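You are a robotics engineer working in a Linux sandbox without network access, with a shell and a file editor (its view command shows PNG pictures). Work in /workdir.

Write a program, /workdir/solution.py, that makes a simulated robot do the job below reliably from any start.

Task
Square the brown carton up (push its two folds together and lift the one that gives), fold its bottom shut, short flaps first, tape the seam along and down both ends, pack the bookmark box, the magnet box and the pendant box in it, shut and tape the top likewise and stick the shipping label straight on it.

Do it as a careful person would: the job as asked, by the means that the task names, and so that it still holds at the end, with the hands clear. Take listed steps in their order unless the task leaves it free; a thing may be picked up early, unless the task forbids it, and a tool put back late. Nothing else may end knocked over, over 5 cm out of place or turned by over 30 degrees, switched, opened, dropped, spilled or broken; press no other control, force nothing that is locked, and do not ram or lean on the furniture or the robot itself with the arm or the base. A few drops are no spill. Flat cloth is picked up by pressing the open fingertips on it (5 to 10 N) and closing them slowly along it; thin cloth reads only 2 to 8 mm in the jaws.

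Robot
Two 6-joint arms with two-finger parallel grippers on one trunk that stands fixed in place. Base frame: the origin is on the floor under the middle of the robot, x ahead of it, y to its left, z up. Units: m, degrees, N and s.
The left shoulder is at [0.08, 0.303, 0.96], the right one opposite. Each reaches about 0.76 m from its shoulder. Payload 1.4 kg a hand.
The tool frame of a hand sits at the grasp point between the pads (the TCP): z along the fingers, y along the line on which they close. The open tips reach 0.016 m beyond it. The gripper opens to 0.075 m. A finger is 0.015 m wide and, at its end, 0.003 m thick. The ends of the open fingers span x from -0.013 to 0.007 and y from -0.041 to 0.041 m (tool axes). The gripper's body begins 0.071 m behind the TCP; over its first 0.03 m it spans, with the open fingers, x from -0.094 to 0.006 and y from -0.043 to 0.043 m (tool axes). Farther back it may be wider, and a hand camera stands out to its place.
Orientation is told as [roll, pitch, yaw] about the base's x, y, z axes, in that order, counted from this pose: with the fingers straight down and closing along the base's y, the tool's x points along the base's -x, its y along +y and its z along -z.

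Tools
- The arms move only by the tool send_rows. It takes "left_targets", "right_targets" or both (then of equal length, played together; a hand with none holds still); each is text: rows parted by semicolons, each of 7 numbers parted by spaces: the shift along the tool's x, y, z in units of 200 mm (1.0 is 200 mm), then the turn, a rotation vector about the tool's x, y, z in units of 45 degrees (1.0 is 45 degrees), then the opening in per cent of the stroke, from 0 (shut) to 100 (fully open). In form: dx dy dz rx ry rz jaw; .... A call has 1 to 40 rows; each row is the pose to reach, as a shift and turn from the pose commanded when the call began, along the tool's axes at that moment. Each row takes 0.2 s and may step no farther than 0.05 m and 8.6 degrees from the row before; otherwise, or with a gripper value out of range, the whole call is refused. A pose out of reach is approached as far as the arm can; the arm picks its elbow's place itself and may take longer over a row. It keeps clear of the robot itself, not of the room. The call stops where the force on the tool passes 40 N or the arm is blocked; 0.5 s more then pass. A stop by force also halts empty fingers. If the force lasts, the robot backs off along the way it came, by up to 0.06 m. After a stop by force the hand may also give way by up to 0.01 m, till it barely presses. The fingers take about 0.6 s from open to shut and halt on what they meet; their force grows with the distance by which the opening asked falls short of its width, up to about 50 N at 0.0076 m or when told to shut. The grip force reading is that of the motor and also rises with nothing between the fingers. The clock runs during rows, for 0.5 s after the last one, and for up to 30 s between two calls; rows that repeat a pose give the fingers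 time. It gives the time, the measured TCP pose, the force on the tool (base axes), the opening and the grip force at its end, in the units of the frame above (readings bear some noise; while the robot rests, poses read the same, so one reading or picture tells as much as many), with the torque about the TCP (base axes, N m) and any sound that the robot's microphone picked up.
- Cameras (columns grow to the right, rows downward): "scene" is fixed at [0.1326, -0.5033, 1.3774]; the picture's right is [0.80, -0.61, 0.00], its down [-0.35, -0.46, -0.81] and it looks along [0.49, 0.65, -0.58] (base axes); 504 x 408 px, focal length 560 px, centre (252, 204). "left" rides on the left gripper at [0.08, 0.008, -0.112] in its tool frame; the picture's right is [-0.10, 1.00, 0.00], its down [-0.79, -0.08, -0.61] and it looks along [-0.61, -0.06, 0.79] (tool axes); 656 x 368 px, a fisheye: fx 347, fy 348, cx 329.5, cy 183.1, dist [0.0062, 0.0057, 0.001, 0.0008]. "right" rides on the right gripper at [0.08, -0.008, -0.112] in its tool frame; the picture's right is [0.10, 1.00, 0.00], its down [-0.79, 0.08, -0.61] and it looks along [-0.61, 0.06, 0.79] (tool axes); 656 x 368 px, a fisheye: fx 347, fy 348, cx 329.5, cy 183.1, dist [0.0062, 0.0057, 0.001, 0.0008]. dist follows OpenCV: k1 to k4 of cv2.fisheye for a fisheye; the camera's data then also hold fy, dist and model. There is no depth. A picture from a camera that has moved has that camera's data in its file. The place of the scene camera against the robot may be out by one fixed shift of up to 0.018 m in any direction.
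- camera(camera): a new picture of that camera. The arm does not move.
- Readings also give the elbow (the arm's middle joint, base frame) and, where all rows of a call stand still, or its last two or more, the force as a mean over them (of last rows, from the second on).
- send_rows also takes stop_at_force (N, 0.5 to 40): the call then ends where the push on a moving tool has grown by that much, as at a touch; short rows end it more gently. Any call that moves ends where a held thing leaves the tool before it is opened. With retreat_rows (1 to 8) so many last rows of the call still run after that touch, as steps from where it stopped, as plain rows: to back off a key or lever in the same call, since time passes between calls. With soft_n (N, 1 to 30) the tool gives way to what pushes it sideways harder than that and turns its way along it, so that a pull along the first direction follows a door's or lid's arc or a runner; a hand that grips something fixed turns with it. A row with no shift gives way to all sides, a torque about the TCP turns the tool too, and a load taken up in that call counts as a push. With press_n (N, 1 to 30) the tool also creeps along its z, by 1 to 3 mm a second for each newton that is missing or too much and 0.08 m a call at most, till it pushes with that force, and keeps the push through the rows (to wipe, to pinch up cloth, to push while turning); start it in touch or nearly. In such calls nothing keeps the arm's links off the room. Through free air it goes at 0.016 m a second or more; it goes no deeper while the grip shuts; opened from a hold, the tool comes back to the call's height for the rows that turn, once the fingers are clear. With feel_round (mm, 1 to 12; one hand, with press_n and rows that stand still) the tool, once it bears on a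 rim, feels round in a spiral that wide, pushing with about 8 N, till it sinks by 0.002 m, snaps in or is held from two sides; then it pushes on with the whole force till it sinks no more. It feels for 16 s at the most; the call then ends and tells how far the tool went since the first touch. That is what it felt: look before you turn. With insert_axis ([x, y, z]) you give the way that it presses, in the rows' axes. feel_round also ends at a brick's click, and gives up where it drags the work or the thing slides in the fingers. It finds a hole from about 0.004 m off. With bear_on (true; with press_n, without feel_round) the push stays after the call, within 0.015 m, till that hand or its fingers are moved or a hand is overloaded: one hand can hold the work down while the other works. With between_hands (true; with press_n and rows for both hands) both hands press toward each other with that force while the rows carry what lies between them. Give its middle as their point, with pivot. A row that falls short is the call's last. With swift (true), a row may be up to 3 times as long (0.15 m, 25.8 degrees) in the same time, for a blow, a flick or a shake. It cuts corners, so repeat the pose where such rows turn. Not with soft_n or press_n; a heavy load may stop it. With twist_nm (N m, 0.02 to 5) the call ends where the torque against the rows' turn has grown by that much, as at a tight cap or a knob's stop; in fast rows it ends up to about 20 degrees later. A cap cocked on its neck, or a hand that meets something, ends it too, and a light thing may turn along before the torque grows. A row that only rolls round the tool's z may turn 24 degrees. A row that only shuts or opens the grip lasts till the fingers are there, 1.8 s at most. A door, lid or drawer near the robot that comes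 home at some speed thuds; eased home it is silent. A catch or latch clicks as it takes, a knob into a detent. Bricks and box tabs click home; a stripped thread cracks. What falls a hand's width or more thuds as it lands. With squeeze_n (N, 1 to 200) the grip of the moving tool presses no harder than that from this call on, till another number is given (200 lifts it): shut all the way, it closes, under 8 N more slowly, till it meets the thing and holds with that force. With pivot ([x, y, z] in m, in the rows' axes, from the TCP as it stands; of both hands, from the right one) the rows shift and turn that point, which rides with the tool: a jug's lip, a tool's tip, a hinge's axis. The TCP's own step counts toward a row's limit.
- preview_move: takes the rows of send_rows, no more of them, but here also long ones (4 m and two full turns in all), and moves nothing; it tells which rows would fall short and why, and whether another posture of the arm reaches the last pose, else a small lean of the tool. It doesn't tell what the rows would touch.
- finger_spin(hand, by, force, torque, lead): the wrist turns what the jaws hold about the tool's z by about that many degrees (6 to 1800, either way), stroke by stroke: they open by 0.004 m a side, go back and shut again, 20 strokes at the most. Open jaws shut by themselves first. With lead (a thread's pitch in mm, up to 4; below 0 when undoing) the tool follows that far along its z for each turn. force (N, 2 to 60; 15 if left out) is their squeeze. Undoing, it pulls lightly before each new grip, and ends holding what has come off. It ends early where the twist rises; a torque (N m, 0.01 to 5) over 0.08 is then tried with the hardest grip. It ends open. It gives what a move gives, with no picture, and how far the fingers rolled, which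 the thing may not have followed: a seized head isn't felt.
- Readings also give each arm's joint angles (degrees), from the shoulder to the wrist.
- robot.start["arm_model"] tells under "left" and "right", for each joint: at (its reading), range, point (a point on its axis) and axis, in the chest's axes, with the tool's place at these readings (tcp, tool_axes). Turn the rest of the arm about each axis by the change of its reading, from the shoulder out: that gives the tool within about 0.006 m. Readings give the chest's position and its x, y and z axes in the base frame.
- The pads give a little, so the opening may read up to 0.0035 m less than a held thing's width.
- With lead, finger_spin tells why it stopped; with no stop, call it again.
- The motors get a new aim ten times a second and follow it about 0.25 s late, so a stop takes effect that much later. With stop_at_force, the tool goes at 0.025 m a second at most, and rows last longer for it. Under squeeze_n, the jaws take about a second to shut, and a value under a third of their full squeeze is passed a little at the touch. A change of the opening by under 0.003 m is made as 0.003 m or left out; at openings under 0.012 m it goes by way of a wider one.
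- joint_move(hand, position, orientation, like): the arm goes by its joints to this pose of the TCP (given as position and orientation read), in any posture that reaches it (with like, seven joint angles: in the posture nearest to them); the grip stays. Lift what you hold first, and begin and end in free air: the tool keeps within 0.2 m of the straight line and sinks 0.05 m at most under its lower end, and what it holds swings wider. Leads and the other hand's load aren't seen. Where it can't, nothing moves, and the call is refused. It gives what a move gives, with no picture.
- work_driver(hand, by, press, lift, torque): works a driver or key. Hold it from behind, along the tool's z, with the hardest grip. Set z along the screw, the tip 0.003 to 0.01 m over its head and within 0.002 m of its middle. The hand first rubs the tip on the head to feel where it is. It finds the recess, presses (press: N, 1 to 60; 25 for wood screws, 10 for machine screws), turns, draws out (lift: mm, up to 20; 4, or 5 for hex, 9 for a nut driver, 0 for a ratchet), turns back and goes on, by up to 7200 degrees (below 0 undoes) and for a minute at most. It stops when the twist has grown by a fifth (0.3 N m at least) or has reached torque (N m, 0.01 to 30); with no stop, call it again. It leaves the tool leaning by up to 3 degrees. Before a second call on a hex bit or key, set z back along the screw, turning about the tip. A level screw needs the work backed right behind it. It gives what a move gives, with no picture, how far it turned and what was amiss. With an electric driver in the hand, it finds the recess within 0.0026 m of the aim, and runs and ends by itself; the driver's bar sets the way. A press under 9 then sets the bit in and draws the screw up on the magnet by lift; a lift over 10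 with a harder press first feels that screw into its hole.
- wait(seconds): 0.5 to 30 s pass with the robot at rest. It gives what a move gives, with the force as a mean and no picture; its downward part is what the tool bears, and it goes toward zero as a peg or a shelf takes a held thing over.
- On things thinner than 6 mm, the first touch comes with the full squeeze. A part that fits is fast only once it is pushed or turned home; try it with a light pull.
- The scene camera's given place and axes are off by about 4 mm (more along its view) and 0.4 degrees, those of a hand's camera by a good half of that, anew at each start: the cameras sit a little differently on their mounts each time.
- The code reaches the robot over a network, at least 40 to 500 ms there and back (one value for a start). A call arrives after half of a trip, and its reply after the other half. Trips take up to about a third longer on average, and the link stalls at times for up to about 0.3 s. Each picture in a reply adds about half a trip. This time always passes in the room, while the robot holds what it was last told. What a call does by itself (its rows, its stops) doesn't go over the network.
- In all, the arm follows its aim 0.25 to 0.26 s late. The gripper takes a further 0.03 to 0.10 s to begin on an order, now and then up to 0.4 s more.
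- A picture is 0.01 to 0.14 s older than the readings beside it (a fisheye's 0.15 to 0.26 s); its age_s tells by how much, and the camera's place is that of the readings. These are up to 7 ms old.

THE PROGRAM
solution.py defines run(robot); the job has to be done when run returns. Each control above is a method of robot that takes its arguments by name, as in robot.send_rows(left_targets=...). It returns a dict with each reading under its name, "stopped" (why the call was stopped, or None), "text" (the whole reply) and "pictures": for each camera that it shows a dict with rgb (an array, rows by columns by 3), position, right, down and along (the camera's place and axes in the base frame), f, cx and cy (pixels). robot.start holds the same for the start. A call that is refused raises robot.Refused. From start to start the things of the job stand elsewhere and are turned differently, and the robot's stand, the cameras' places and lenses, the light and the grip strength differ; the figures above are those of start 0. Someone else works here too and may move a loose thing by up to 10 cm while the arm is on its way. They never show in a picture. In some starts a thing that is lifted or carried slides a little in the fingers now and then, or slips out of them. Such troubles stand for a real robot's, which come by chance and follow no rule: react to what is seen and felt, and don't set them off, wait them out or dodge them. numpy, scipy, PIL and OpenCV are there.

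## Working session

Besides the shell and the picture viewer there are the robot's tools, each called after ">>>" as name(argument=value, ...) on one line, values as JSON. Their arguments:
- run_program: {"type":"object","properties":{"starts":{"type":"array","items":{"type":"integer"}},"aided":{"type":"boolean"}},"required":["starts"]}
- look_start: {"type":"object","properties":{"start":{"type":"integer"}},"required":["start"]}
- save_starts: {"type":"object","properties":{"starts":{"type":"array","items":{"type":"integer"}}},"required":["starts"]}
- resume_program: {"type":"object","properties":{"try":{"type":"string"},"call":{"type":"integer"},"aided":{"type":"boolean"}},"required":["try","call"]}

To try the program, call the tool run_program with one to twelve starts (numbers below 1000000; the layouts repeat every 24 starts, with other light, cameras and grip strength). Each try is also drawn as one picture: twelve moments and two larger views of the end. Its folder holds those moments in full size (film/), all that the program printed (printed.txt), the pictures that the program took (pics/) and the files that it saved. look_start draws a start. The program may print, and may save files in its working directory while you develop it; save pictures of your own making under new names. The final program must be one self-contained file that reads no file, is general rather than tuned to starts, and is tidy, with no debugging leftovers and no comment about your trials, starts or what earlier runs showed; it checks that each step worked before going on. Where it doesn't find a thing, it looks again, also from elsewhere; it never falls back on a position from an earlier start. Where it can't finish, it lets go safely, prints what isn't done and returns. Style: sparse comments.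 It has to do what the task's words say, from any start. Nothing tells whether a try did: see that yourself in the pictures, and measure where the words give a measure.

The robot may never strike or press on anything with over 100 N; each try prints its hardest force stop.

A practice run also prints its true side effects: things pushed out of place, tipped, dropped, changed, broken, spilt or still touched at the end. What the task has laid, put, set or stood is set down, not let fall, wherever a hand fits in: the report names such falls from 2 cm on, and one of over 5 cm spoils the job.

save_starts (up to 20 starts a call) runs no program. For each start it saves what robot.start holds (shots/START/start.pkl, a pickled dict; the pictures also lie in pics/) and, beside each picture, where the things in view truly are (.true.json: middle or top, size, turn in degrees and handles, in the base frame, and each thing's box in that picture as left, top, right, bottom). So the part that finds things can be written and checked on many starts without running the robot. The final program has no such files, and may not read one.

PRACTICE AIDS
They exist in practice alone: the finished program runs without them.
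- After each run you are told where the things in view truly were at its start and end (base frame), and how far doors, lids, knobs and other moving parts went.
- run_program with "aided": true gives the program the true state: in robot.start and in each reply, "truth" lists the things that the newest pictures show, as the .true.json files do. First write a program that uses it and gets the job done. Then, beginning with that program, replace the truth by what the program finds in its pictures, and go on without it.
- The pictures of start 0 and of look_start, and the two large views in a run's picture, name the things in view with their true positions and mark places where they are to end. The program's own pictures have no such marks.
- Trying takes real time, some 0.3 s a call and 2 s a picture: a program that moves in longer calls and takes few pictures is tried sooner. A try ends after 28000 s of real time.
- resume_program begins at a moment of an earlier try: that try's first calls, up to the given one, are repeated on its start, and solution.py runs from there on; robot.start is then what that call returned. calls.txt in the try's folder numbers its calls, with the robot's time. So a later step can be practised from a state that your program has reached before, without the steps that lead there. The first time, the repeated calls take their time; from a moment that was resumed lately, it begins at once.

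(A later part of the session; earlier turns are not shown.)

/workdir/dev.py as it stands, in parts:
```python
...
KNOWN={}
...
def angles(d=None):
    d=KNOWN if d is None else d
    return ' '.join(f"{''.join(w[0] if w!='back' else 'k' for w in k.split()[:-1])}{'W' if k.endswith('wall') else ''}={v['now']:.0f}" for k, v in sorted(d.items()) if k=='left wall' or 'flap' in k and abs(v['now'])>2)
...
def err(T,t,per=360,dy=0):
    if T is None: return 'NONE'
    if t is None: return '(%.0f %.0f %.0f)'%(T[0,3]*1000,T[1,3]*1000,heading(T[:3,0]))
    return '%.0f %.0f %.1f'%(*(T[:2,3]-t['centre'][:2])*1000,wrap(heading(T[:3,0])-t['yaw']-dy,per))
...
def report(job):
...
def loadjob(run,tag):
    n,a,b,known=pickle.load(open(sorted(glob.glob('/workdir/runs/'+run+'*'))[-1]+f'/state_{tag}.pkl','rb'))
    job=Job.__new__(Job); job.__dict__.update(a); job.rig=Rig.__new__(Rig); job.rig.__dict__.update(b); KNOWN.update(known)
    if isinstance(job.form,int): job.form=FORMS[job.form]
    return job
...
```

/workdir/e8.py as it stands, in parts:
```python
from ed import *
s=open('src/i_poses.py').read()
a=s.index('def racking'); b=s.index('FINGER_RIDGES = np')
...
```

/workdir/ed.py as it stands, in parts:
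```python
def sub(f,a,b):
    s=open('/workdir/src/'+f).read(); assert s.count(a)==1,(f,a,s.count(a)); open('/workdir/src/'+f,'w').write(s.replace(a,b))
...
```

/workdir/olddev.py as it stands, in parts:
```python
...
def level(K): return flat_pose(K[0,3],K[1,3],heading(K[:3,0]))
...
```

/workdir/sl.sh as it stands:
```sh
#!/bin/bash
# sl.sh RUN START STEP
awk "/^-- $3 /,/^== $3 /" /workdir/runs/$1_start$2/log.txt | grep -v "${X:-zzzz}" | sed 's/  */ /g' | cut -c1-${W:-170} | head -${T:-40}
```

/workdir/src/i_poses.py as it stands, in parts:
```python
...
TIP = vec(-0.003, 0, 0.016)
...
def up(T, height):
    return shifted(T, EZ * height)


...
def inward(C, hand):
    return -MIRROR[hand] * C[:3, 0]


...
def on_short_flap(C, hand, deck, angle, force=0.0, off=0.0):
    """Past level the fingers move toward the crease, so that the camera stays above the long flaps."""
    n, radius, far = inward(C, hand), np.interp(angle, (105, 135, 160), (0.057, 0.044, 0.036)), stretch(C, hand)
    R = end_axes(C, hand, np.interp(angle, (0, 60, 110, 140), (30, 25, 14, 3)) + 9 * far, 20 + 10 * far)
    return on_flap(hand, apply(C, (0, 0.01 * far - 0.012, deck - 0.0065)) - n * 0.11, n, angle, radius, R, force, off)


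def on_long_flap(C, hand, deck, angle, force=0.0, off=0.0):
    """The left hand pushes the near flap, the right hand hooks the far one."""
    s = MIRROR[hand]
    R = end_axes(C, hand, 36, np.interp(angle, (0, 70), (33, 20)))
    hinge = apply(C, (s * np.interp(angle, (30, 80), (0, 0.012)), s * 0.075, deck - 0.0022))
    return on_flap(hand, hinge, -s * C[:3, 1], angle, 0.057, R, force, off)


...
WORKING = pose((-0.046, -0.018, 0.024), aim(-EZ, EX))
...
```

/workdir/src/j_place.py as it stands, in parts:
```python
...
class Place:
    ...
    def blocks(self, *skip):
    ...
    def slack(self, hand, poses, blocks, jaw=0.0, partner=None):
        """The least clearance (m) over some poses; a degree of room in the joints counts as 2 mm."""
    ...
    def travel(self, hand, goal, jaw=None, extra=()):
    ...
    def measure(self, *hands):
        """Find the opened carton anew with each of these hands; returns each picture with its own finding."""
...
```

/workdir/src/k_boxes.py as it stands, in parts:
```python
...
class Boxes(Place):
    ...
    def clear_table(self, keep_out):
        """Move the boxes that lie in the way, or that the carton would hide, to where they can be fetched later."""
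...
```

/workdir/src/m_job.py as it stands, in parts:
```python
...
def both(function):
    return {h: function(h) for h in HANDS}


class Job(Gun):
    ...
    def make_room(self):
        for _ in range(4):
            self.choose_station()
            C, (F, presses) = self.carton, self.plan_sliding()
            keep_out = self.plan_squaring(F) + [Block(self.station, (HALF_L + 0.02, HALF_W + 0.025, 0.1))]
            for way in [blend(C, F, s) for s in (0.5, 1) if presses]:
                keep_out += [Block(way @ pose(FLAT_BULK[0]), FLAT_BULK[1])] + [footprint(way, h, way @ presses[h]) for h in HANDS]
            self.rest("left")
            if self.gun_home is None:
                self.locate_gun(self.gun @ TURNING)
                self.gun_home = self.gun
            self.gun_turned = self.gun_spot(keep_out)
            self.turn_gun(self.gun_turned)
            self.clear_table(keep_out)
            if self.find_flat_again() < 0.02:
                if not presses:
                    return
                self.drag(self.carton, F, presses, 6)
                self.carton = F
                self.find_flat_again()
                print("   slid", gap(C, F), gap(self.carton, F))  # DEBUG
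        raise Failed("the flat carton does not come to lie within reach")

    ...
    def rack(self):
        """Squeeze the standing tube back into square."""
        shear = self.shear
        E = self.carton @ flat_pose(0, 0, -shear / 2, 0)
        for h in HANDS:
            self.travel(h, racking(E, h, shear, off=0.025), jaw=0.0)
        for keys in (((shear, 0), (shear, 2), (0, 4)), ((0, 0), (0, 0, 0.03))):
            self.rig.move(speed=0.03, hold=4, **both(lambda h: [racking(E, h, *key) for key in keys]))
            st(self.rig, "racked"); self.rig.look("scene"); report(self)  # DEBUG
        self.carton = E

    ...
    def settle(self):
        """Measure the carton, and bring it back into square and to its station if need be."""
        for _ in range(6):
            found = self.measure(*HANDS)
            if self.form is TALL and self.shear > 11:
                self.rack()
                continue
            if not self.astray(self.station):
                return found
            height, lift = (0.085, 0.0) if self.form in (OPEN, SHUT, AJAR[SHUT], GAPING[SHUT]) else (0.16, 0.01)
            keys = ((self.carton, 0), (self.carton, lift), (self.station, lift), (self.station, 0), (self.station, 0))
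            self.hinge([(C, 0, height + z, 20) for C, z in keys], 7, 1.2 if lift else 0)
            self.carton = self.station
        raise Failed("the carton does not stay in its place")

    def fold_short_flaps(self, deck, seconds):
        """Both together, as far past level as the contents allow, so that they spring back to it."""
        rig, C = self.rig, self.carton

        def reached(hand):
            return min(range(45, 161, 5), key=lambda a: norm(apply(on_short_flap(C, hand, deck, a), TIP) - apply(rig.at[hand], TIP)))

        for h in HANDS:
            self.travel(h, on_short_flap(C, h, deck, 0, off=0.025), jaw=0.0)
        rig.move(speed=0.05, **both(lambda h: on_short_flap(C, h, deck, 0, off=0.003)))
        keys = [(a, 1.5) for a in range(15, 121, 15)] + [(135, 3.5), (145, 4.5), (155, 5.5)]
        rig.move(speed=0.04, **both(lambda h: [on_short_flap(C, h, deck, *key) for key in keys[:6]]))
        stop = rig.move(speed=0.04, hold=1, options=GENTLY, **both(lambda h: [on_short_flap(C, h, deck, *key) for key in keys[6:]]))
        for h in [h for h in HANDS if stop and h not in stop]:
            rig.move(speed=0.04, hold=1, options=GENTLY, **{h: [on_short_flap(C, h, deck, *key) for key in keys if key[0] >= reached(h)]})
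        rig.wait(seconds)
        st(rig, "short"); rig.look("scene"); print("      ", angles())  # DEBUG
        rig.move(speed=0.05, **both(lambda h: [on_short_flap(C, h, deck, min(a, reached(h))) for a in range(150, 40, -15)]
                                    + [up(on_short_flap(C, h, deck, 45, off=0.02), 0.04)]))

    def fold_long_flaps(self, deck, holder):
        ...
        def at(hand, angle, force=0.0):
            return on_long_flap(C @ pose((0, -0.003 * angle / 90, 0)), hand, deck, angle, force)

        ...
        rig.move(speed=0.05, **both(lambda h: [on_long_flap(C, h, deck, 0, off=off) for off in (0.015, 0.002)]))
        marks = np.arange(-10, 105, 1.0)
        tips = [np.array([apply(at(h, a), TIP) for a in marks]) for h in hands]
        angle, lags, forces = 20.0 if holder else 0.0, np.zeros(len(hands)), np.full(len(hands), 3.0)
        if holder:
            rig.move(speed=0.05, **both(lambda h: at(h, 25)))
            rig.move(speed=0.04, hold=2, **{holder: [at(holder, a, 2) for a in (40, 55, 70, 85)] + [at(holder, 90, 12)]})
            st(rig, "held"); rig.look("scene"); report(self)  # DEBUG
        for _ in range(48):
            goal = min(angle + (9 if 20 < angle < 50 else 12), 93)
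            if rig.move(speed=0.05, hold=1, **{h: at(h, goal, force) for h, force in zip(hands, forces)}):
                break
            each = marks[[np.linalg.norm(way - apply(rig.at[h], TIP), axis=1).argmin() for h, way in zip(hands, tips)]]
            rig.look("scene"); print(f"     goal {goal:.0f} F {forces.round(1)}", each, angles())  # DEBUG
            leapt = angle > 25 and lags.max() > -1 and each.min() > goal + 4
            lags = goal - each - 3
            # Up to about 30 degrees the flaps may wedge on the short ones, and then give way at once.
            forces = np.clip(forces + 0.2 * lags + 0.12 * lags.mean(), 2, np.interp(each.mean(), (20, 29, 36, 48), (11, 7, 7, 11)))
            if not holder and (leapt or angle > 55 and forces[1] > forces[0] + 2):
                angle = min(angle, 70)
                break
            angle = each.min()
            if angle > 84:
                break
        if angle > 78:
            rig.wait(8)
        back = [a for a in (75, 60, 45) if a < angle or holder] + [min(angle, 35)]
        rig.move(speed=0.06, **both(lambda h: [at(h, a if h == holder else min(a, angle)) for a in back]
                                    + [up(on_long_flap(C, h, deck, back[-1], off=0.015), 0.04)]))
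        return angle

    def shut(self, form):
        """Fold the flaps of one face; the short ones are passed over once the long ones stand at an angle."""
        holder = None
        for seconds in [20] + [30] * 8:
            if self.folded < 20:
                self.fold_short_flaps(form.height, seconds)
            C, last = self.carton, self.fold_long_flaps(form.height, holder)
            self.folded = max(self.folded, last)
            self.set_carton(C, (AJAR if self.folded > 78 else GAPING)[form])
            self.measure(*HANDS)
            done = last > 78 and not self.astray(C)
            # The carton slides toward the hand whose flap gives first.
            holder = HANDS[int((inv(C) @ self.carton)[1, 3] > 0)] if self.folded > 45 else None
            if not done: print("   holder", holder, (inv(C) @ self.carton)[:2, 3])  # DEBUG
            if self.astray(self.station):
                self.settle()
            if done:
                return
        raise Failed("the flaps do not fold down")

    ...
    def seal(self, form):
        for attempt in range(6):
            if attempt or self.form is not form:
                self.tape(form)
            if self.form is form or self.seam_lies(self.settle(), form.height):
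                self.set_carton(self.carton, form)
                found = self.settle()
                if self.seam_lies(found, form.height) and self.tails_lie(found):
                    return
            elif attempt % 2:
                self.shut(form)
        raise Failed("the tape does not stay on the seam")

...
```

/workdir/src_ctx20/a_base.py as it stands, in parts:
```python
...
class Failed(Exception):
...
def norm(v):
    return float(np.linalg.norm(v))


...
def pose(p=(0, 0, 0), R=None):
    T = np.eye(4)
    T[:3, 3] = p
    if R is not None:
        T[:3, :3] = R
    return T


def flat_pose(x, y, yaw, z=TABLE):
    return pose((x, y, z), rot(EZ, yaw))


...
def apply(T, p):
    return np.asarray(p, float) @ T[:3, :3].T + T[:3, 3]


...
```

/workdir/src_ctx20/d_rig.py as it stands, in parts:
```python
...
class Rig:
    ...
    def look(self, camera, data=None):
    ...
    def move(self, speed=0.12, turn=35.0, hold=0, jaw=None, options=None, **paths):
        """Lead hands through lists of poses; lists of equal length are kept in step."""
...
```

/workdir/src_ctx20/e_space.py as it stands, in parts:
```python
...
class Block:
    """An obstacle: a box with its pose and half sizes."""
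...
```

```bash
cd /workdir && for f in $(grep -l racked runs/*/log.txt); do echo "## $f"; grep -B3 -A7 -m1 racked $f | grep -o 'fit [a-z]* \[[^]]*\]\|lW=[0-9]*\|racked' | sed 's/  */ /g' | tr '\n' ';'; echo; done; sed -n 140,276p src/j_place.py
```

```text
## runs/073_start58/log.txt
fit left [ 4.9 -8.3 7.1 19.6 -7.3];fit right [-9.7 12.4 15.9 22.6 -0.7];racked;lW=135;fit left [ 23.8 4.1 -1.5 -46.1 0.2];fit right [-63.1 49.3 33.8 11.1 2.6];
## runs/074_start58/log.txt
fit left [ 4.6 -5.8 8.3 21. -6.8];fit right [-8.5 10.2 15.7 22.4 -0.7];racked;lW=100;fit left [-43.9 51.9 -14.2 -8.2 -2.5];fit left [-43.9 51.9 -14.2 -8.2 -2.5];fit right [ -3.7 -0.7 -5.2 -10. -0.4];fit left [ 3.9 -1.2 -4.5 -8.6 -0.3];fit right [ -4.5 1.9 -4.8 -10.2 -0.6];
## runs/075_start58/log.txt
fit left [ 4.3 -4.4 9. 21.8 -6.3];fit right [-8.5 8.7 15.1 22.5 -0.7];racked;lW=74;racked;lW=74;fit left [ 2. 5.1 20.6 16.4 -1.3];fit right [-5.1 -1.4 8.4 13.2 -1.1];racked;
## runs/094_start57/log.txt
lW=67;fit left [ 0.2 -2.3 10.3 22.6 -5.7];fit right [-5.7 -0.5 11.5 21.4 0.3];racked;lW=83;racked;lW=83;fit left [ 3.4 -1.4 11.8 6.4 1.2];fit right [-7.5 -2.3 3.1 6.5 0.2];lW=83;
## runs/112_start1078/log.txt
lW=79;fit left [-0.3 2.5 6.4 13.7 -1.1];fit right [-0.7 -2.2 5. 9.1 -0.7];racked;lW=85;racked;lW=85;fit left [-3.6 -5.6 10.4 6.6 -0.6];fit right [ 0.1 -1.4 2. 2. -0.4];lW=85;
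            return (np.abs(solve_arm(hand, T)[0] - q).max() + 600 * max(0, 0.52 - unit(eye - target) @ side)
                    + (0 if show is None else 250 * (1 - in_sight(T, show)))
                    + sum(1500 * max(0, 0.15 - norm(eye - v.T[:3, 3])) for v in avoid))

        for T in sorted(viewpoints(hand, target, distances, elevations, 4000, 0 if show is None else 32), key=cost):
            if self.slack(hand, [T], blocks, partner=partner) > 0.02:
                self.travel(hand, T, jaw=0.0, extra=extra)
                return [self.snapshot(hand)]
        return []

    def seek(self, finder, name, hand, target, views=(), **where):
        """Run a finder on the given pictures, then on new ones from further places."""
        views = list(views)
        found = finder(views) if views else None
        for attempt in range(4):
            if found is not None:
                return found
            if attempt == 2:
                where.update(distances=(0.3, 0.45), elevations=(35, 90))
            views += self.view_from(hand, target, avoid=views, **where)
            found = finder(views[-1:]) if views else None
            if found is None and attempt:
                found = finder(views + [self.rig.look("scene")])
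        if found is None:
            raise Failed(f"the {name} is not to be seen")
        return found

    def hunt(self, finder, name, near, views=(), extra=()):
        """Like seek, but all over the table, beginning near a point."""
        views = list(views)
        spots = [apply(self.edge, (x, y, 0)) for x in (0.1, 0.3) for y in (-0.58, -0.38, -0.14, 0.14, 0.36)]
        spots = [near] + sorted(spots, key=lambda spot: norm(spot - near))
        found = finder(views) if views else None
        while found is None and spots:
            spot = spots.pop(0)
            hand = HANDS[int(spot[1] < 0)]
            self.rest(other(hand))
            new = self.view_from(hand, spot, (0.28, 0.42), (42, 90), extra=extra)
            views += new
            found = finder(new) if new else None
            found = finder(views) if found is None and len(views) > 1 else found
        if found is None:
            raise Failed(f"the {name} is not to be seen")
        return found

    def inspect(self, finder, old, name, hand, grasp, target, jaw, show=None):
        """Find a thing anew from close by, if possible with the hand already turned for its grasp."""
        T, views = tip_at(target, grasp[:3, :3], (-0.03, 0, 0.105)), []
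        if unit(apply(T, CAMERA) - target)[2] > 0.65 and self.slack(hand, [T], self.blocks(), jaw, self.partner(hand)) > 0.012:
            self.travel(hand, T, jaw=jaw)
            views = [self.snapshot(hand)]
        try:
            return self.seek(lambda views: finder(views, old), name, hand, target, views, near=up(grasp, 0.08), show=show)
        except Failed:
            return self.hunt(finder, name, target)

    def set_carton(self, T, form):
        self.carton, self.form = T, form
        self.bulk = ((0, 0, form.half[2]), form.half + 0.003)

    def view_carton(self, hand, finder):
        near = on_end(self.carton, hand, -0.02, self.form.height + 0.03, 20, off=0.05)
        end = MIRROR[hand] * HALF_L
        show = [(end, y, z) for y in (-0.04, 0.04) for z in np.linspace(0.02, self.form.height - 0.02, 4)]
        show += [self.form.half * (x, y, z) for x in (-1, 1) for y in (-1, 1) for z in (0, 2)]
        return self.seek(finder, "carton", hand, apply(self.carton, (0, 0, self.form.half[2])), distances=(0.33, 0.42),
                         elevations=(32, 55), near=near, show=apply(self.carton, show), side=-inward(self.carton, hand))

    def measure(self, *hands):
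        """Find the opened carton anew with each of these hands; returns each picture with its own finding."""
        def finder(views):
            T, shear, share = find_carton(views[-1], self.form, self.carton)
            if share < 0.6 or gap(T, self.carton)[0] > 0.04:
                T, shear, share = find_carton(views[-1], self.form, self.carton, (0, -25, 25, -50, 50))
            T = T @ flat_pose(0, 0, 180 * (T[1, 0] > 0), 0)
            if share > 0.4:
                self.carton = T
            return (views[-1], T, shear) if share > 0.6 and views[-1].name in HANDS else None

        for _ in range(2):
            before, found = self.carton, []
            for h in hands:
                found.append(self.view_carton(h, finder))
            self.carton, self.shear = blend(found[0][1], found[-1][1], 0.5), (found[0][2] + found[-1][2]) / 2
            if gap(before, self.carton)[0] < 0.04:
                break
        return [f[:2] for f in found]

    def outlooks(self, hand, flat, blocks):
        """Varied poses from which a hand sees the flat carton; low and distant ones only if need be."""
        poses, partner = [], self.partner(hand)
        for where in (((0.29, 0.38), (50, 90), 2500), ((0.31, 0.41), (44, 75), 5000), ((0.33, 0.45), (37, 60), 25000)):
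            if len(poses) < 25:
                poses += [T for T in viewpoints(hand, apply(flat, FLAT_BULK[0]), *where)
                          if abs(T[:3, 1] @ flat[:3, 0]) > 0.45 and self.slack(hand, [T], blocks, partner=partner) > 0.022]
        return varied(hand, poses, 9, self.rig.cmd[hand]) if poses else []

    def survey(self):
        rig = self.rig
        views = [rig.look(c, data) for c, data in rig.robot.start["pictures"].items()]
        clutter = [Block(pose((0.8, 0, TABLE)), (0.6, 1.0, FEEDER_TOP))]
        for _ in range(3):
            flat = spot_flat(views)
            if flat is None:
                rig.move(**{h: self.posture(h) for h in HANDS})
                views = [rig.look(c) for c in ("scene",) + HANDS]
                continue
            self.set_edge(find_table_edge(views, flat, flat @ flat_pose(0.075, -FLAP_END, 90, 0)))
            self.rest("right", "left")
            views = [self.snapshot(h) for h in HANDS]
            for h in HANDS:
                for T in self.outlooks(h, flat, self.blocks() + clutter):
                    self.travel(h, T, extra=clutter)
                    views.append(self.snapshot(h))
                self.travel(h, self.posture(h), extra=clutter)
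            views.append(rig.look("scene"))
            self.carton, sound = adjust(rig, views, flat)
            if sound:
                break
            views = views[-1:] + [rig.look(c) for c in HANDS]
        else:
            raise Failed("the flat carton cannot be measured")
        self.set_edge(find_table_edge(views, self.carton, self.edge))
        left, right = apply(self.edge, (0.22, 0.32, 0)), apply(self.edge, (0.25, -0.35, 0))
        self.label = self.hunt(find_label, "label", left + self.edge[:3, 0] * 0.1, views, clutter)
        for name in BOXES:
            self.boxes[name] = self.hunt(lambda v: find_box(v, name), name + " box", left, views, clutter)
        self.gun = self.hunt(find_gun, "tape gun", right, views, clutter)
        self.widen()

    def widen(self):
        """The wall and the leaflet lie beyond all things, the wall over half a table from their middle."""
        middle = (self.gun[:3, 3] + self.label[:3, 3] + apply(self.carton, FLAT_BULK[0])) / 3
        corners = [apply(T, BOXES[name][1] * (a, b, 0)) for name, T in self.boxes.items() for a in (-0.5, 0.5) for b in (-0.5, 0.5)]
        leftmost = max(map(self.leftward, corners + [apply(self.label, (0, 0.06, 0))]))
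        self.wall = max(self.wall, leftmost + 0.07, self.leftward(middle) + 0.59)
        self.back = max(self.back, apply(inv(self.edge), corners)[:, 0].max() + 0.03)
```

```bash
cd /workdir && W=200 T=40 ./sl.sh 112 1054 5;  W=200 T=40 ./sl.sh 112 1054 1; grep -n "GENTLY =" src/*; sed -n 1,140p src/d_rig.py
```

```text
-- 5 taping its bottom 07:07:46
 Failed the tape gun cannot be taken None [ 0.08 -0.714 0.89 ]
 fit left [-3.5 0.1 -2. 0. -0. ] 0.57
 fit left [-3.5 0.1 -2. 0. -0. ] 0.57
 fit left [ 0.7 -3.1 -2.1 0. -0. ] 0.62
 fit right [-2.5 5.3 0.7 0. 0.8] 1.00
 Failed the tape gun cannot be taken None [ 0.082 -0.712 0.89 ]
 fit left [ 7. 2. 5.9 0. -0.8] 0.71
 fit right [-8.3 1.8 -4.9 0. 0.8] 1.02
 Failed the tape gun cannot be taken None [ 0.08 -0.713 0.891]
Traceback (most recent call last):
 File "/workdir/dev.py", line 94, in devrun
 File "/workdir/src/m_job.py", line 588, in attempt
 File "/workdir/src/m_job.py", line 610, in <lambda>
 File "/workdir/src/m_job.py", line 370, in seal
 File "/workdir/src/l_gun.py", line 306, in tape
 File "/workdir/src/l_gun.py", line 196, in hold_gun
dev.Failed: the tape gun cannot be taken
[#358 627s] END | l p=[ 0.323 -0.116 1.024] e=[-1. 2. 1.] F=[ 0.8 -0.7 0.6] o=0.0 | r p=[ 0.08 -0.713 0.891] e=[-0. 1. 1.] F=[-0.4 2.6 -0.9] o=75.0
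 carton true-in-frame [ -5. 16. 126.] yaw -1.0 z-axis [1. 0.04 0. ] kb=50 fb=44 lb=91 lW=88 rb=93 | b -27 -5 -2.0 | m -27 -0 -1.0 | p -28 2 -2.0 | gun -26 3 -0.9
-- 1 making room 07:01:12
[#73 123s] drag | l p=[0.261 0.069 1.034] e=[-1. 1. -0.] F=[ 0.7 -1. 1.1] o=0.0 | r p=[ 0.167 -0.733 0.811] e=[-18. -2. 23.] F=[ 1.3 -2. 14.5] o=0.0
 box bookmark 1 0.58 [-1.5 -3. 4. ] 1.01 0.52
 box bookmark 1 0.58 [6. 1.5 3. ] 0.87 0.52
[#100 173s] pick bookmark (180, 0, 0.0) | r p=[ 0.532 -0.115 0.765] e=[-1. 1. 1.] F=[0.3 0.7 0.1] o=69.1
 box magnet 1 0.86 [0. 1.5 0. ] 0.94 0.51
[#112 208s] pick magnet (180, 0, 0.0) | r p=[ 0.439 -0.161 0.769] e=[-1. -0. 1.] F=[ 0.2 -0.1 0.6] o=75.0
 box pendant 1 0.85 [1.5 0. 0. ] 1.00 0.43
[#124 242s] pick pendant (180, 0, 0.0) | r p=[ 0.466 -0.552 0.77 ] e=[0. 0. 2.] F=[-1.7 -0.1 0. ] o=75.0
[#139 280s] drag | l p=[ 0.359 -0.188 0.756] e=[ 8. -16. 17.] F=[0.3 0.4 4.9] o=0.0 | r p=[ 0.357 -0.406 0.766] e=[-1. 4. 7.] F=[ 1.3 -3.3 9.6] o=0.0
 slid (0.14882130683787465, 32.909188410998986) (0.004605371414388238, 1.4586596453416212)
 flat 51 122 30.4 lW=2 | b -27 -5 -2.0 | m -27 -0 -1.0 | p -28 2 -2.0 | gun -28 5 -2.2
 cpu 20
== 1 done at call 154, 302 s
src/k_boxes.py:3:GENTLY = {"stop_at_force": 14}
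# ---------------------------------------------------------------- motion

class Rig:
    """Both arms, moved by absolute poses."""

    def __init__(self, robot):
        self.robot = robot
        self.cmd, self.asked, self.at, self.read, self.cast = {}, {}, {}, {}, {}
        self.offset = {h: np.zeros((2, 6)) for h in HANDS}
        self.mount = {c: np.eye(4) for c in HANDS + ("scene",)}
        self.held, self.gentle, self.heard = dict.fromkeys(HANDS, 0.0), set(), ""
        self.take(robot.start)
        self.resync(*HANDS)
        self.jaw = {h: self.opening(h) for h in HANDS}

    def resync(self, *hands):
        for h in hands:
            self.cmd[h], self.asked[h] = self.at[h].copy(), self.read[h].copy()

    def corrected(self, hand, T, sign=1.0):
        """The true pose for a read one, or (sign -1) the pose to ask for."""
        q = solve_arm(hand, T)[0]
        fixed, sag = self.offset[hand]
        return arm_frames(hand, q + sign * (fixed + sag * levers(hand, q)))[-1] @ inv(arm_frames(hand, q)[-1]) @ T

    def recount(self):
        self.cmd = {h: self.corrected(h, self.asked[h]) for h in HANDS}
        self.take(self.last)

    def take(self, reply):
        if "left_position" in reply:
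            self.last = reply
            self.heard += str(reply.get("heard") or "")
            for h in HANDS:
                self.read[h] = pose(reply[h + "_position"], from_rpy(reply[h + "_orientation"]))
                self.at[h] = self.corrected(h, self.read[h])
        return reply

    def opening(self, hand):
        return float(self.last[hand + "_opening"])

    def check_grips(self):
        for h, width in self.held.items():
            if self.jaw[h] == 0 and self.opening(h) < max(width - 0.005, width / 3):
                self.held[h] = 0.0
                self.resync(*HANDS)
                raise Slipped(f"the {h} hand has lost its load")

    def force(self, hand):
        return np.array(self.last[hand + "_force"], float)

    def look(self, camera, data=None):
        if data is None:
            data = self.robot.camera(camera=camera)["pictures"][camera]
        view = View(data, self.cast.get(camera))
        self.cast.setdefault(camera, view.cast)
        view.name, view.given, view.read = camera, view.T.copy(), self.read.get(camera)
        if camera in HANDS:
            for part in hand_hulls(self.opening(camera)):
                view.hide_hull(apply(view.read, part))
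        self.repose(view)
        for h in HANDS:
            if h != camera:
                view.hide_balls(arm_balls(h, self.at[h], self.opening(h)))
                view.hide_hull(apply(self.at[h], np.vstack(hand_hulls(self.opening(h)))))
        return view

    def repose(self, view):
        view.T = view.given @ self.mount[view.name]
        if view.name in HANDS:
            view.T = self.corrected(view.name, view.read) @ inv(view.read) @ view.T

    def wait(self, seconds):
        self.take(self.robot.wait(seconds=seconds))

    def play(self, tracks, **options):
        """Send per-hand lists of (pose, opening), one entry a row."""
        emptied = {h for h in self.gentle & set(tracks) if not self.held[h]}
        if emptied:
            options, self.gentle = {"squeeze_n": 200, **options}, self.gentle - emptied
        n = max(len(t) for t in tracks.values())
        tracks = {h: list(t) + [t[-1]] * (n - len(t)) for h, t in tracks.items()}
        size = math.ceil(n / math.ceil(n / 40))
        for first in range(0, n, size):
            args, ends = {}, {}
            for h, track in tracks.items():
                rows, ask, back = [], self.asked[h], inv(self.asked[h])
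                for T, jaw in track[first:first + size]:
                    if room(h, self.corrected(h, T, -1)) < 0: print("OUT OF REACH", h, solve_arm(h, T)[0].round())  # DEBUG
                    goal = within_reach(h, self.corrected(h, T, -1))
                    ask = blend(ask, goal, 1 / max(1.0, *np.divide(gap(ask, goal), (0.049, 8.5))))
                    D = back @ ask
                    row = [*D[:3, 3] / 0.2, *np.degrees(logm(D[:3, :3])) / 45, np.clip(jaw / STROKE * 100, 0, 100)]
                    rows.append(" ".join(f"{v:.5f}" for v in row))
                args[h + "_targets"], ends[h] = "; ".join(rows), (T, ask, jaw)
            reply = self.take(self.robot.send_rows(**args, **options))
            for h, end in ends.items():
                self.cmd[h], self.asked[h], self.jaw[h] = end
            self.check_grips()
            if reply["stopped"]:
                self.wait(0.5)
                self.resync(*HANDS)
                return reply["stopped"]
            short = [h for h in HANDS if f"{h} hand out of reach" in reply["text"]]
            if short:
                self.resync(*short)
                return "out of reach"
        return None

    def move(self, speed=0.12, turn=35.0, hold=0, jaw=None, options=None, **paths):
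        """Lead hands through lists of poses; lists of equal length are kept in step."""
        paths = {h: [self.cmd[h]] + (p if isinstance(p, list) else [p]) for h, p in paths.items()}
        legs = max(len(p) for p in paths.values())
        paths = {h: p + [p[-1]] * (legs - len(p)) for h, p in paths.items()}
        cost = [0.0]
        for i in range(1, legs):
            gaps = np.array([gap(p[i - 1], p[i]) for p in paths.values()])
            cost.append(cost[-1] + max(1e-6, (gaps / (min(speed * 0.2, 0.045), min(turn * 0.2, 8.0))).max()))
        n = max(1, math.ceil(cost[-1]))
        marks = np.interp(np.arange(1, n + 1) * cost[-1] / n, cost, np.arange(legs))
        tracks = {}
        for h, p in paths.items():
            want = jaw.get(h, self.jaw[h]) if isinstance(jaw, dict) else self.jaw[h] if jaw is None else jaw
            tracks[h] = []
            for m in marks:
                i = min(int(m), legs - 2)
                tracks[h].append((blend(p[i], p[i + 1], m - i), want))
            tracks[h] += [tracks[h][-1]] * hold
        return self.play(tracks, **(options or {}))

    def grip(self, hand, squeeze):
        """Shut the jaws with this force; returns their opening."""
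        self.play({hand: [(self.cmd[hand], 0.0)] * 7}, squeeze_n=squeeze)
        self.held[hand] = self.opening(hand)
        self.gentle.add(hand)
        return self.held[hand]

    def release(self, hand, width):
        self.play({hand: [(self.cmd[hand], width)] * 3})
        self.held[hand] = 0.0
```

```bash
cd /workdir && cat > t107.py <<'E'
from dev import *
job=loadjob('112_start1054','4')
t=KNOWN['red tape gun']; print(t['centre'],t['yaw'],err(job.gun,t))
G=flat_pose(t['centre'][0]-0.026,t['centre'][1]+0.003,t['yaw']-0.9)
for H in (job.gun,G):
  for g in GUN_GRASPS: print(round(job.slack("right", [H @ g, up(H @ g, 0.06)], job.blocks("gun"), GUN_JAW),4),end=' ')
  print()
print({k:err(T,None) for k,T in job.boxes.items()})
E
python3 t107.py; cat src/k_boxes.py
```

```text
[0.117, -0.707, 0.769] -4.0 -28 5 -2.2
0.0052 0.0039 0.0098 0.0005 0.0084 0.0069 
0.005 0.0027 0.0094 0.0001 0.003 0.0017 
{'bookmark': '(325 -679 30)', 'magnet': '(113 -820 -15)', 'pendant': '(7 -785 -45)'}
# ---------------------------------------------------------------- moving the boxes

GENTLY = {"stop_at_force": 14}
PACKING_LEANS = (-7, 0, -14)
ALL_LEANS = (0, 12, -12, 24, -24, 36, 44, 50)


def box_jaw(name):
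    return min(STROKE, BOXES[name][1][1] + 0.024)


def turns(name):
    return range(0, 360, 90 if name == "pendant" else 180)


def grasps(name, leans=ALL_LEANS):
    """Grasps (turn, lean, offset) of a box, the plainest first."""
    offsets = (0.0, -0.03, 0.03) if name == "bookmark" else (0.0,)
    return [(turn + twist, lean, offset) for twist in (0, -7, 7) for offset in offsets for lean in leans for turn in turns(name)]


class Boxes(Place):
    def ease(self, name, T, blocks, hand, grasp):
        H = T @ box_grasp(name, *grasp)
        value = self.slack(hand, [H, up(H, 0.05)], blocks, box_jaw(name))
        return value if value < 0 else min(value, room(hand, self.rig.corrected(hand, H, -1)) * 0.002)

    def graspable(self, name, T, blocks, need=0.011, leans=ALL_LEANS):
        return any(self.ease(name, T, blocks, h, grasp) > need for grasp in grasps(name, leans) for h in HANDS)

    def packable(self, name, T, blocks, need=0.011):
        """The right hand's grasp with which a box at T can go into the carton, or None."""
        options = [(turn, lean, PACKING_OFFSET) for lean in PACKING_LEANS for turn in turns(name)]
        grasp, value = first_good(options, lambda grasp: self.ease(name, T, blocks, "right", grasp), 0.011)
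        return grasp if value > need else None

    def spot_test(self, name, keep_out, suits):
        """Whether a box may be left at a place: free, suitable, and in no other box's way."""
        blocks, balls = self.blocks(name), box_balls(name)
        others = [(rival, T, self.blocks(name, rival)) for rival, T in self.boxes.items() if rival != name]
        others = [entry for entry in others if self.graspable(*entry)]

        def test(S):
            there, here = placed(S, balls), [lying(S, BOXES[name][1])]
            return (self.on_table(S[:3, 3]) > 0.04 and beside(there, blocks) > 0.02 and beside(there, keep_out) > 0.008
                    and suits(S) and all(self.graspable(rival, T, rest + here) for rival, T, rest in others))

        return test

    def carry(self, name, keep_out, suits):
        """Lift a box to the nearest place that suits; tells whether there is one."""
        T, blocks, test = self.boxes[name], self.blocks(name), self.spot_test(name, keep_out, suits)
        ways = {}
        for need in (0.009, 0.004):
            for hand, grasp in itertools.product(HANDS, grasps(name)):
                if (hand, grasp[1]) not in ways and self.ease(name, T, blocks, hand, grasp) > need:
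                    ways[hand, grasp[1]] = grasp
        spots = [self.spot(x, y, yaw) for x in np.arange(0.26, 0.62 - 0.2 * sin(self.facing), 0.025) for y in np.arange(-0.6, self.wall, 0.025)
                 for yaw in range(0, turns(name)[1], 15)]
        for S in filter(test, sorted(spots, key=lambda S: norm(S[:3, 3] - T[:3, 3]))) if ways else ():
            for ((hand, _), grasp), turn in itertools.product(ways.items(), turns(name)):
                across = self.form is not None and hand == "left" and S[1, 3] < self.station[1, 3]
                if not across and self.ease(name, S, blocks, hand, (turn, *grasp[1:])) > 0.008:
                    self.rest(other(hand))
                    if self.pick(name, hand, grasp):
                        self.set_down(hand, name, S, S @ box_grasp(name, turn, *grasp[1:]))
                    return True
        return False

    def drag_plan(self, T, top, balls, blocks, test):
        """A hand, its pose on a thing's top, and a place close by that passes the test and that it can drag the thing to."""
        def ease(S, hand, press):
            return self.slack(hand, [S @ press, up(S @ press, 0.04)], blocks)

        ways = [(h, pressing(top, bearing, tilt, side)) for h in HANDS for tilt in (40, 55)
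                for bearing in range(0, 360, 20) for side in (1, -1)]
        ways = [way for way in ways if ease(T, *way) > 0.004]
        steps = np.arange(-0.14, 0.141, 0.02)
        moves = sorted(itertools.product(steps, steps, (0, -15, 15, -30, 30)), key=lambda m: math.hypot(m[0], m[1], m[2] * 0.002))
        close = min(0.008, beside(placed(T, balls), blocks) - 0.002)
        for x, y, turn in [m for m in moves if math.hypot(m[0], m[1]) > 0.03] if ways else ():
            S = shifted(turned(T, apply(T, top), EZ, turn), (x, y, 0))
            if all(beside(placed(blend(T, S, s), balls), blocks) > close for s in (0.25, 0.5, 0.75, 1)) and test(S):
                way, value = first_good(ways, lambda way: min(ease(blend(T, S, s), *way) for s in (0, 0.5, 1)), 0.012)
                if value > 0.004:
                    return (*way, S)
        return None

    def drag(self, T, S, presses, force):
        """Slide a thing from T to S under the fingertips, whose poses on it are given for one hand or both."""
        def way(hand):
            A, M, B = [blend(T, S, s) @ presses[hand] for s in (0, 0.5, 1)]
            pull = (B[:3, 3] - A[:3, 3]) / max(gap(A, B)[0], 0.02) * force / 2
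            keys = ((A, 0), (A, pull), (M, pull), (B, pull), (B, 0))
            return [A] + [pushing(hand, H, (along - EZ * force, apply(H, TIP))) for H, along in keys]

        self.rest(*[h for h in HANDS if h not in presses])
        for h, press in presses.items():
            self.travel(h, up(T @ press, 0.04), jaw=0.0)
        self.rig.move(speed=0.04, turn=15, hold=1, **{h: way(h) for h in presses})
        st(self.rig, "drag")  # DEBUG
        self.rig.move(speed=0.06, **{h: [up(S @ press, z) for z in (0, 0.04)] for h, press in presses.items()})

    def nudge_box(self, name, keep_out, suits):
        """Drag a box that no grasp can take; tells whether there is a place for it."""
        T, top = self.boxes[name], EZ * BOXES[name][1][2]
        plan = self.drag_plan(T, top, box_balls(name), self.blocks(name), self.spot_test(name, keep_out, suits))
        if plan and self.locate(name, plan[0], T @ plan[1]):
            self.drag(self.boxes[name], plan[2], {plan[0]: plan[1]}, 6)
            self.boxes[name] = plan[2]
            self.locate(name, plan[0], plan[2] @ plan[1])
        return plan is not None

    def locate(self, name, hand, H):
        """Look at a box again; tells whether it still lies about where it was."""
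        old, size = self.boxes[name], BOXES[name][1]
        new = self.inspect(lambda views, near=None: find_box(views, name, near), old[:3, 3], name + " box", hand, H,
                           old[:3, 3] + EZ * size[2], box_jaw(name))
        turn = wrap(heading(new[:3, 0]) - heading(old[:3, 0]), turns(name)[1])
        self.boxes[name] = flat_pose(*new[:2, 3], heading(old[:3, 0]) + turn)
        return norm(new[:3, 3] - old[:3, 3]) < 0.015 and abs(turn) < 9

    def sidestep(self, name, hand, H):
        """How far the box lies to the side of a leaning grasp, as the hand sees it in that posture."""
        B, (colour, size) = self.boxes[name], BOXES[name]
        T = tip_at(apply(B, EZ * size[2] / 2), H[:3, :3], (-0.02, 0, 0.085))
        if self.slack(hand, [T], self.blocks(), box_jaw(name), self.partner(hand)) < 0.006:
            return 0.0
        self.travel(hand, T, jaw=box_jaw(name))
        view = self.snapshot(hand)
        cover = coverage(view, box_field(view, colour, B), 2)
        value, step = highest((cover(apply(B, size * CORNERS) + H[:3, 1] * s), s) for s in np.arange(-0.02, 0.021, 0.002))
        print("      sidestep", value, step)  # DEBUG
        return step * (value > 50)

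    def pick(self, name, hand, grasp):
        rig = self.rig
        if not self.locate(name, hand, self.boxes[name] @ box_grasp(name, *grasp)):
            return False
        H = self.boxes[name] @ box_grasp(name, *grasp)
        if self.ease(name, self.boxes[name], self.blocks(name), hand, grasp) < 0.002:
            return False
        if grasp[1] > 20:
            H = H @ pose(EY * self.sidestep(name, hand, H))
        self.travel(hand, up(H, 0.05), jaw=box_jaw(name))
        stop = rig.move(speed=0.05, hold=1, options=GENTLY, **{hand: H})
        st(rig, f"pick {name} {grasp}", [hand])  # DEBUG
        if not stop and rig.at[hand][2, 3] < H[2, 3] + 0.008:
            if abs(rig.grip(hand, 10) - BOXES[name][1][1]) < 0.006:
                self.load[hand] = placed(inv(box_grasp(name, *grasp)), box_balls(name))
                self.carried = (hand, name, self.boxes.pop(name), H)
                rig.move(speed=0.06, hold=1, **{hand: up(H, 0.04)})
                return True
        rig.release(hand, box_jaw(name))
        rig.move(**{hand: up(H, 0.06)})
        return False

    def set_down(self, hand, name, place, H):
        rig = self.rig
        self.travel(hand, up(H, 0.04))
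        rig.move(speed=0.05, hold=1, options=GENTLY, **{hand: H})
        rig.release(hand, box_jaw(name))
        self.load[hand], self.carried, self.boxes[name] = None, None, place
        rig.move(**{hand: up(H, 0.06)})

    def clear_table(self, keep_out):
        """Move the boxes that lie in the way, or that the carton would hide, to where they can be fetched later."""
        standing = Block(up(self.station, OPEN.height / 2), OPEN.half + 0.008)

        def improve(name):
            T, now, later = self.boxes[name], self.blocks(name), self.blocks(name, "carton") + [standing]
            if beside(placed(T, box_balls(name)), keep_out) > 0 and self.graspable(name, T, later, 0.008):
                return False
            return (self.carry(name, keep_out, lambda S: S[1, 3] < self.station[1, 3] and self.packable(name, S, later))
                    or self.carry(name, keep_out + [self.staging()], lambda S: self.graspable(name, S, later))
                    or self.carry(name, keep_out, lambda S: self.graspable(name, S, later))
                    or self.nudge_box(name, keep_out, lambda S: self.graspable(name, S, later))
                    or not self.graspable(name, T, now, 0.004) and self.nudge_box(name, [], lambda S: self.graspable(name, S, now)))

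        for _ in range(10):
            if not any(map(improve, list(self.boxes))):
                break

    def staging(self):
        """Where the left hand passes boxes to the right one."""
        return Block(self.station @ pose((-0.2, -0.06, 0)), (0.1, 0.11, 0.05))

    def make_way(self, name):
        """Move a box that lies beside the named one or where that is to be passed on."""
        zones = [self.staging(), lying(self.boxes[name], BOXES[name][1] + 0.08)]
        for rival, T in list(self.boxes.items()):
            if rival != name and beside(placed(T, box_balls(rival)), zones) < 0:
                blocks = self.blocks(rival, name)
                if any(self.carry(rival, some, lambda S: self.graspable(rival, S, blocks)) for some in (zones, zones[:1])
                       if beside(placed(T, box_balls(rival)), some) < 0):
                    return True
        return False

    def fetch(self, name):
        """Get a box into the right hand, by way of the table if need be; returns the grasp."""
        views = []
        for _ in range(12):
            T, blocks = self.boxes[name], self.blocks(name)
            grasp = self.packable(name, T, blocks, 0.004)

            def handy(S):
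                return self.graspable(name, S, blocks, leans=ALL_LEANS[:3])

            if grasp:
                self.rest("left")
                if self.pick(name, "right", grasp):
                    return grasp
            elif not (self.carry(name, [], lambda S: self.packable(name, S, blocks)) or self.make_way(name)
                      or not handy(T) and (self.carry(name, [], handy) or self.nudge_box(name, [], handy))
                      or not self.graspable(name, T, blocks) and self.nudge_box(name, [], lambda S: self.graspable(name, S, blocks))):
                if len(views) > 1:
                    break
                hand = HANDS[int(T[1, 3] < self.station[1, 3])]
                self.rest(other(hand))
                views += self.view_from(hand, T[:3, 3], avoid=views)
                self.boxes[name] = self.hunt(lambda views: find_box(views, name, T[:3, 3], 0.2), name + " box", T[:3, 3], views)
        raise Failed(f"the {name} box cannot be taken")

    def lies_inside(self, name):
        middle, views = apply(self.carton, (0, 0, 0.05)), []
        for _ in range(2):
            views += self.view_from("right", middle, (0.3, 0.36), (72, 90), avoid=views, show=apply(self.carton, INSIDE))
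            if views and box_area(views[-1], name, self.carton) > 0.17:
                return True
        return False

    def pack(self, name):
        rig = self.rig
        for _ in range(3):
            if name not in self.boxes:
                break
            self.rest("left")
            self.measure("right")
            lean = self.fetch(name)[1]
            way = packing_way(self.carton, name, lean)
            self.travel("right", way[0])
            try:
                stop = rig.move(right=way[1:], speed=0.05, turn=20, hold=1, options=GENTLY)
            except Slipped:
                stop = None
            st(rig, "seat", ["right"]); rig.look("right")  # DEBUG
            out = [T for T in way[::-1] if T[2, 3] > rig.at["right"][2, 3] + 0.005] or way[:1]
            if stop and rig.at["right"][2, 3] > way[-1][2, 3] + 0.012:
                rig.move(right=out, speed=0.06, turn=20)
                self.set_down(*self.carried)
            else:
                rig.release("right", BOXES[name][1][1] + 0.007)
                self.load["right"], self.carried = None, None
                rig.move(right=out, speed=0.06, turn=20)
        if name in self.boxes or not self.lies_inside(name):
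            raise Failed(f"the {name} box does not go in")
```

```bash
cd /workdir && cp -r src src_ctx21 && cat > e10.py <<'E'
from ed import *
sub('m_job.py','''            self.clear_table(keep_out)
''','''            self.clear_table(keep_out + [Block(self.gun_turned @ pose(WORKING[:3, 3]), (0.08, 0.06, 0.05))])
''')
sub('m_job.py','''        for _ in range(6):
            found = self.measure(*HANDS)
            if self.form is TALL and self.shear > 11:
''','''        for attempt in range(6):
            found = self.measure(*HANDS)
            if self.form is TALL and self.shear > 7 + attempt:
''')
sub('m_job.py','''    def fold_short_flaps(self, deck, seconds):
        """Both together, as far past level as the contents allow, so that they spring back to it."""
        rig, C = self.rig, self.carton

        def reached(hand):
            return min(range(45, 161, 5), key=lambda a: norm(apply(on_short_flap(C, hand, deck, a), TIP) - apply(rig.at[hand], TIP)))

        for h in HANDS:
            self.travel(h, on_short_flap(C, h, deck, 0, off=0.025), jaw=0.0)
        rig.move(speed=0.05, **both(lambda h: on_short_flap(C, h, deck, 0, off=0.003)))
        keys = [(a, 1.5) for a in range(15, 121, 15)] + [(135, 3.5), (145, 4.5), (155, 5.5)]
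        rig.move(speed=0.04, **both(lambda h: [on_short_flap(C, h, deck, *key) for key in keys[:6]]))
''','''    def spread_long_flaps(self, deck, angle):
        """Bend the upright long flaps outward, out of the short ones' way."""
        C = self.carton
        ways = both(lambda h: [on_long_flap(C, h, deck, a, force, off, -1) for a, force, off in ((0, 0, 0.025), (0, 0, 0.005), (angle, 4, 0))])
        for h in ("right", "left"):
            self.travel(h, up(ways[h][0], 0.04), jaw=0.0)
        self.rig.move(speed=0.04, hold=10, options=GENTLY, **ways)
        st(self.rig, "spread"); self.rig.look("scene"); print("      ", angles())  # DEBUG
        self.rig.move(speed=0.05, **both(lambda h: [up(ways[h][0], z) for z in (0, 0.04)]))

    def start_short_flaps(self, deck):
        """Push both short flaps in till they are about level."""
        rig = self.rig
        for spread in (10, 16, 22):
            C = self.carton
            for h in HANDS:
                self.travel(h, on_short_flap(C, h, deck, 0, off=0.025), jaw=0.0)
            rig.move(speed=0.05, **both(lambda h: on_short_flap(C, h, deck, 0, off=0.003)))
            ways = both(lambda h: [on_short_flap(C, h, deck, a, 1.5) for a in range(15, 91, 15)])
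            rig.move(speed=0.04, options={"stop_at_force": 24}, **ways)
            st(rig, "level")  # DEBUG
            if max((ways[h][-1] - rig.at[h])[:3, 3] @ inward(C, h) for h in HANDS) < 0.03:
                return
            rig.move(speed=0.05, **both(lambda h: up(on_short_flap(C, h, deck, 0, off=0.015), 0.03)))
            self.measure(*HANDS)
            self.spread_long_flaps(deck, spread)
            self.settle()
            self.rig.look("scene"); report(self)  # DEBUG
        raise Failed("the short flaps do not give")

    def fold_short_flaps(self, deck, seconds):
        """Both together, as far past level as the contents allow, so that they spring back to it."""
        self.start_short_flaps(deck)
        rig, C = self.rig, self.carton

        def reached(hand):
            return min(range(45, 161, 5), key=lambda a: norm(apply(on_short_flap(C, hand, deck, a), TIP) - apply(rig.at[hand], TIP)))

        keys = ((90, 1.5), (105, 1.5), (120, 1.5), (135, 3.5), (145, 4.5), (155, 5.5))
''')
sub('m_job.py','for key in keys[6:]]))','for key in keys]))')
sub('i_poses.py','''def on_long_flap(C, hand, deck, angle, force=0.0, off=0.0):
    """The left hand pushes the near flap, the right hand hooks the far one."""''','''def on_long_flap(C, hand, deck, angle, force=0.0, off=0.0, way=1):
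    """The left hand pushes the near flap, the right hand hooks the far one: inward, or (way -1) outward."""''')
sub('i_poses.py','-s * C[:3, 1], angle, 0.057','-way * s * C[:3, 1], angle, 0.057')
sub('m_job.py','''        for _ in range(48):
            goal =''','''        stalls = 0
        while angle <= 84 and stalls < 12:
            goal =''')
sub('m_job.py','''            angle = each.min()
            if angle > 84:
                break
''','''            stalls += each.min() <= angle
            angle = each.min()
''')
sub('m_job.py','[20] + [30] * 8','[20] + [30] * 5')
E
python3 e10.py; grep -n "def pushing" -A14 src/b_arm.py; for f in runs/1[01]*/log.txt; do awk -v f=$f '/goal/{split($0,a,"[][]"); n=split(a[4],b," "); m=b[1]; if(n>1&&b[2]+0<m+0)m=b[2]; if(inloop&&m+0<=last)s++; last=m+0; inloop=1; c++; next} {if(inloop&&$0!~/!#/){printf "%d/%d(%d) ",s,c,last; s=0;c=0;inloop=0}} END{print ""}' $f; done | grep . | tr '\n' '|'
```

```text
81:def pushing(hand, T, *loads):
82-    """The pose to ask for so that the soft arm stays at T while it exerts each (force, point)."""
83-    wrench = np.zeros(6)
84-    for load in loads:
85-        force, point = load if isinstance(load, tuple) else (load, T[:3, 3])
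86-        wrench += np.r_[force, np.cross(point - T[:3, 3], force)]
87-    q = solve_arm(hand, T)[0]
88-    give = np.degrees(jacobian(hand, q).T @ wrench / STIFFNESS)
89-    return arm_frames(hand, q + give)[-1] @ inv(arm_frames(hand, q)[-1]) @ T
0/11(70) 0/4(87) 15/26(73) 0/7(91) 0/14(86) |0/10(53) 1/11(85) 0/10(89) 0/4(86) 0/5(92) 0/13(89) |0/14(77) 0/11(86) 0/10(54) 0/11(88) |0/13(69) 0/11(86) 0/10(90) 0/15(87) |0/11(66) 0/11(88) 0/4(87) 0/15(91) |0/12(79) 0/10(88) 0/12(62) 0/9(90) |0/11(74) 0/12(84) 0/11(88) 7/26(59) 0/9(85) |4/19(80) 0/10(85) 0/12(64) 0/9(87) |3/15(56) 0/14(91) 7/26(87) 0/5(93) |1/11(73) 0/11(79) 0/10(87) 0/19(68) 0/8(91) |0/13(77) 0/11(87) 0/10(67) 0/13(88) |0/12(75) 0/12(93) 0/16(91) |0/13(67) 0/13(86) 0/11(91) 0/11(55) 0/10(86) |1/12(63) 0/11(85) 14/26(58) |0/15(62) 0/13(89) 0/14(91) |0/12(66) 0/14(89) 0/14(74) 0/10(86) |3/14(53) 0/13(89) 0/16(89) 0/5(93) |0/11(62) 0/12(85) |0/15(88) |0/15(90) 0/15(86) |0/16(88) 0/15(87) |0/15(86) |0/16(89) 0/15(86) |0/15(89) 0/8(85) 0/5(91) 0/15(85) |0/15(90) 0/15(88) |0/15(85) |0/15(89) 0/15(89) |0/15(86) 0/15(87) |0/16(90) 0/16(90) |0/16(90) |0/15(87) 0/15(89) |0/15(87) 0/15(86) |0/13(70) 0/6(86) 0/15(87) 0/6(87) 0/6(93) 0/5(90) 0/6(88) 0/6(87) 0/6(87) 0/7(95) 0/7(94) 0/6(85) |0/15(86) 0/5(86) 0/14(85) |0/14(88) |0/12(68) 40/48(47) 41/48(44) 40/48(45) 37/48(51) 40/48(45) 42/48(36) 41/48(37) 39/48(45) 0/8(87) 38/48(43) 41/48(45) 37/48(46) 38/48(45) 43/48(33) |
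```

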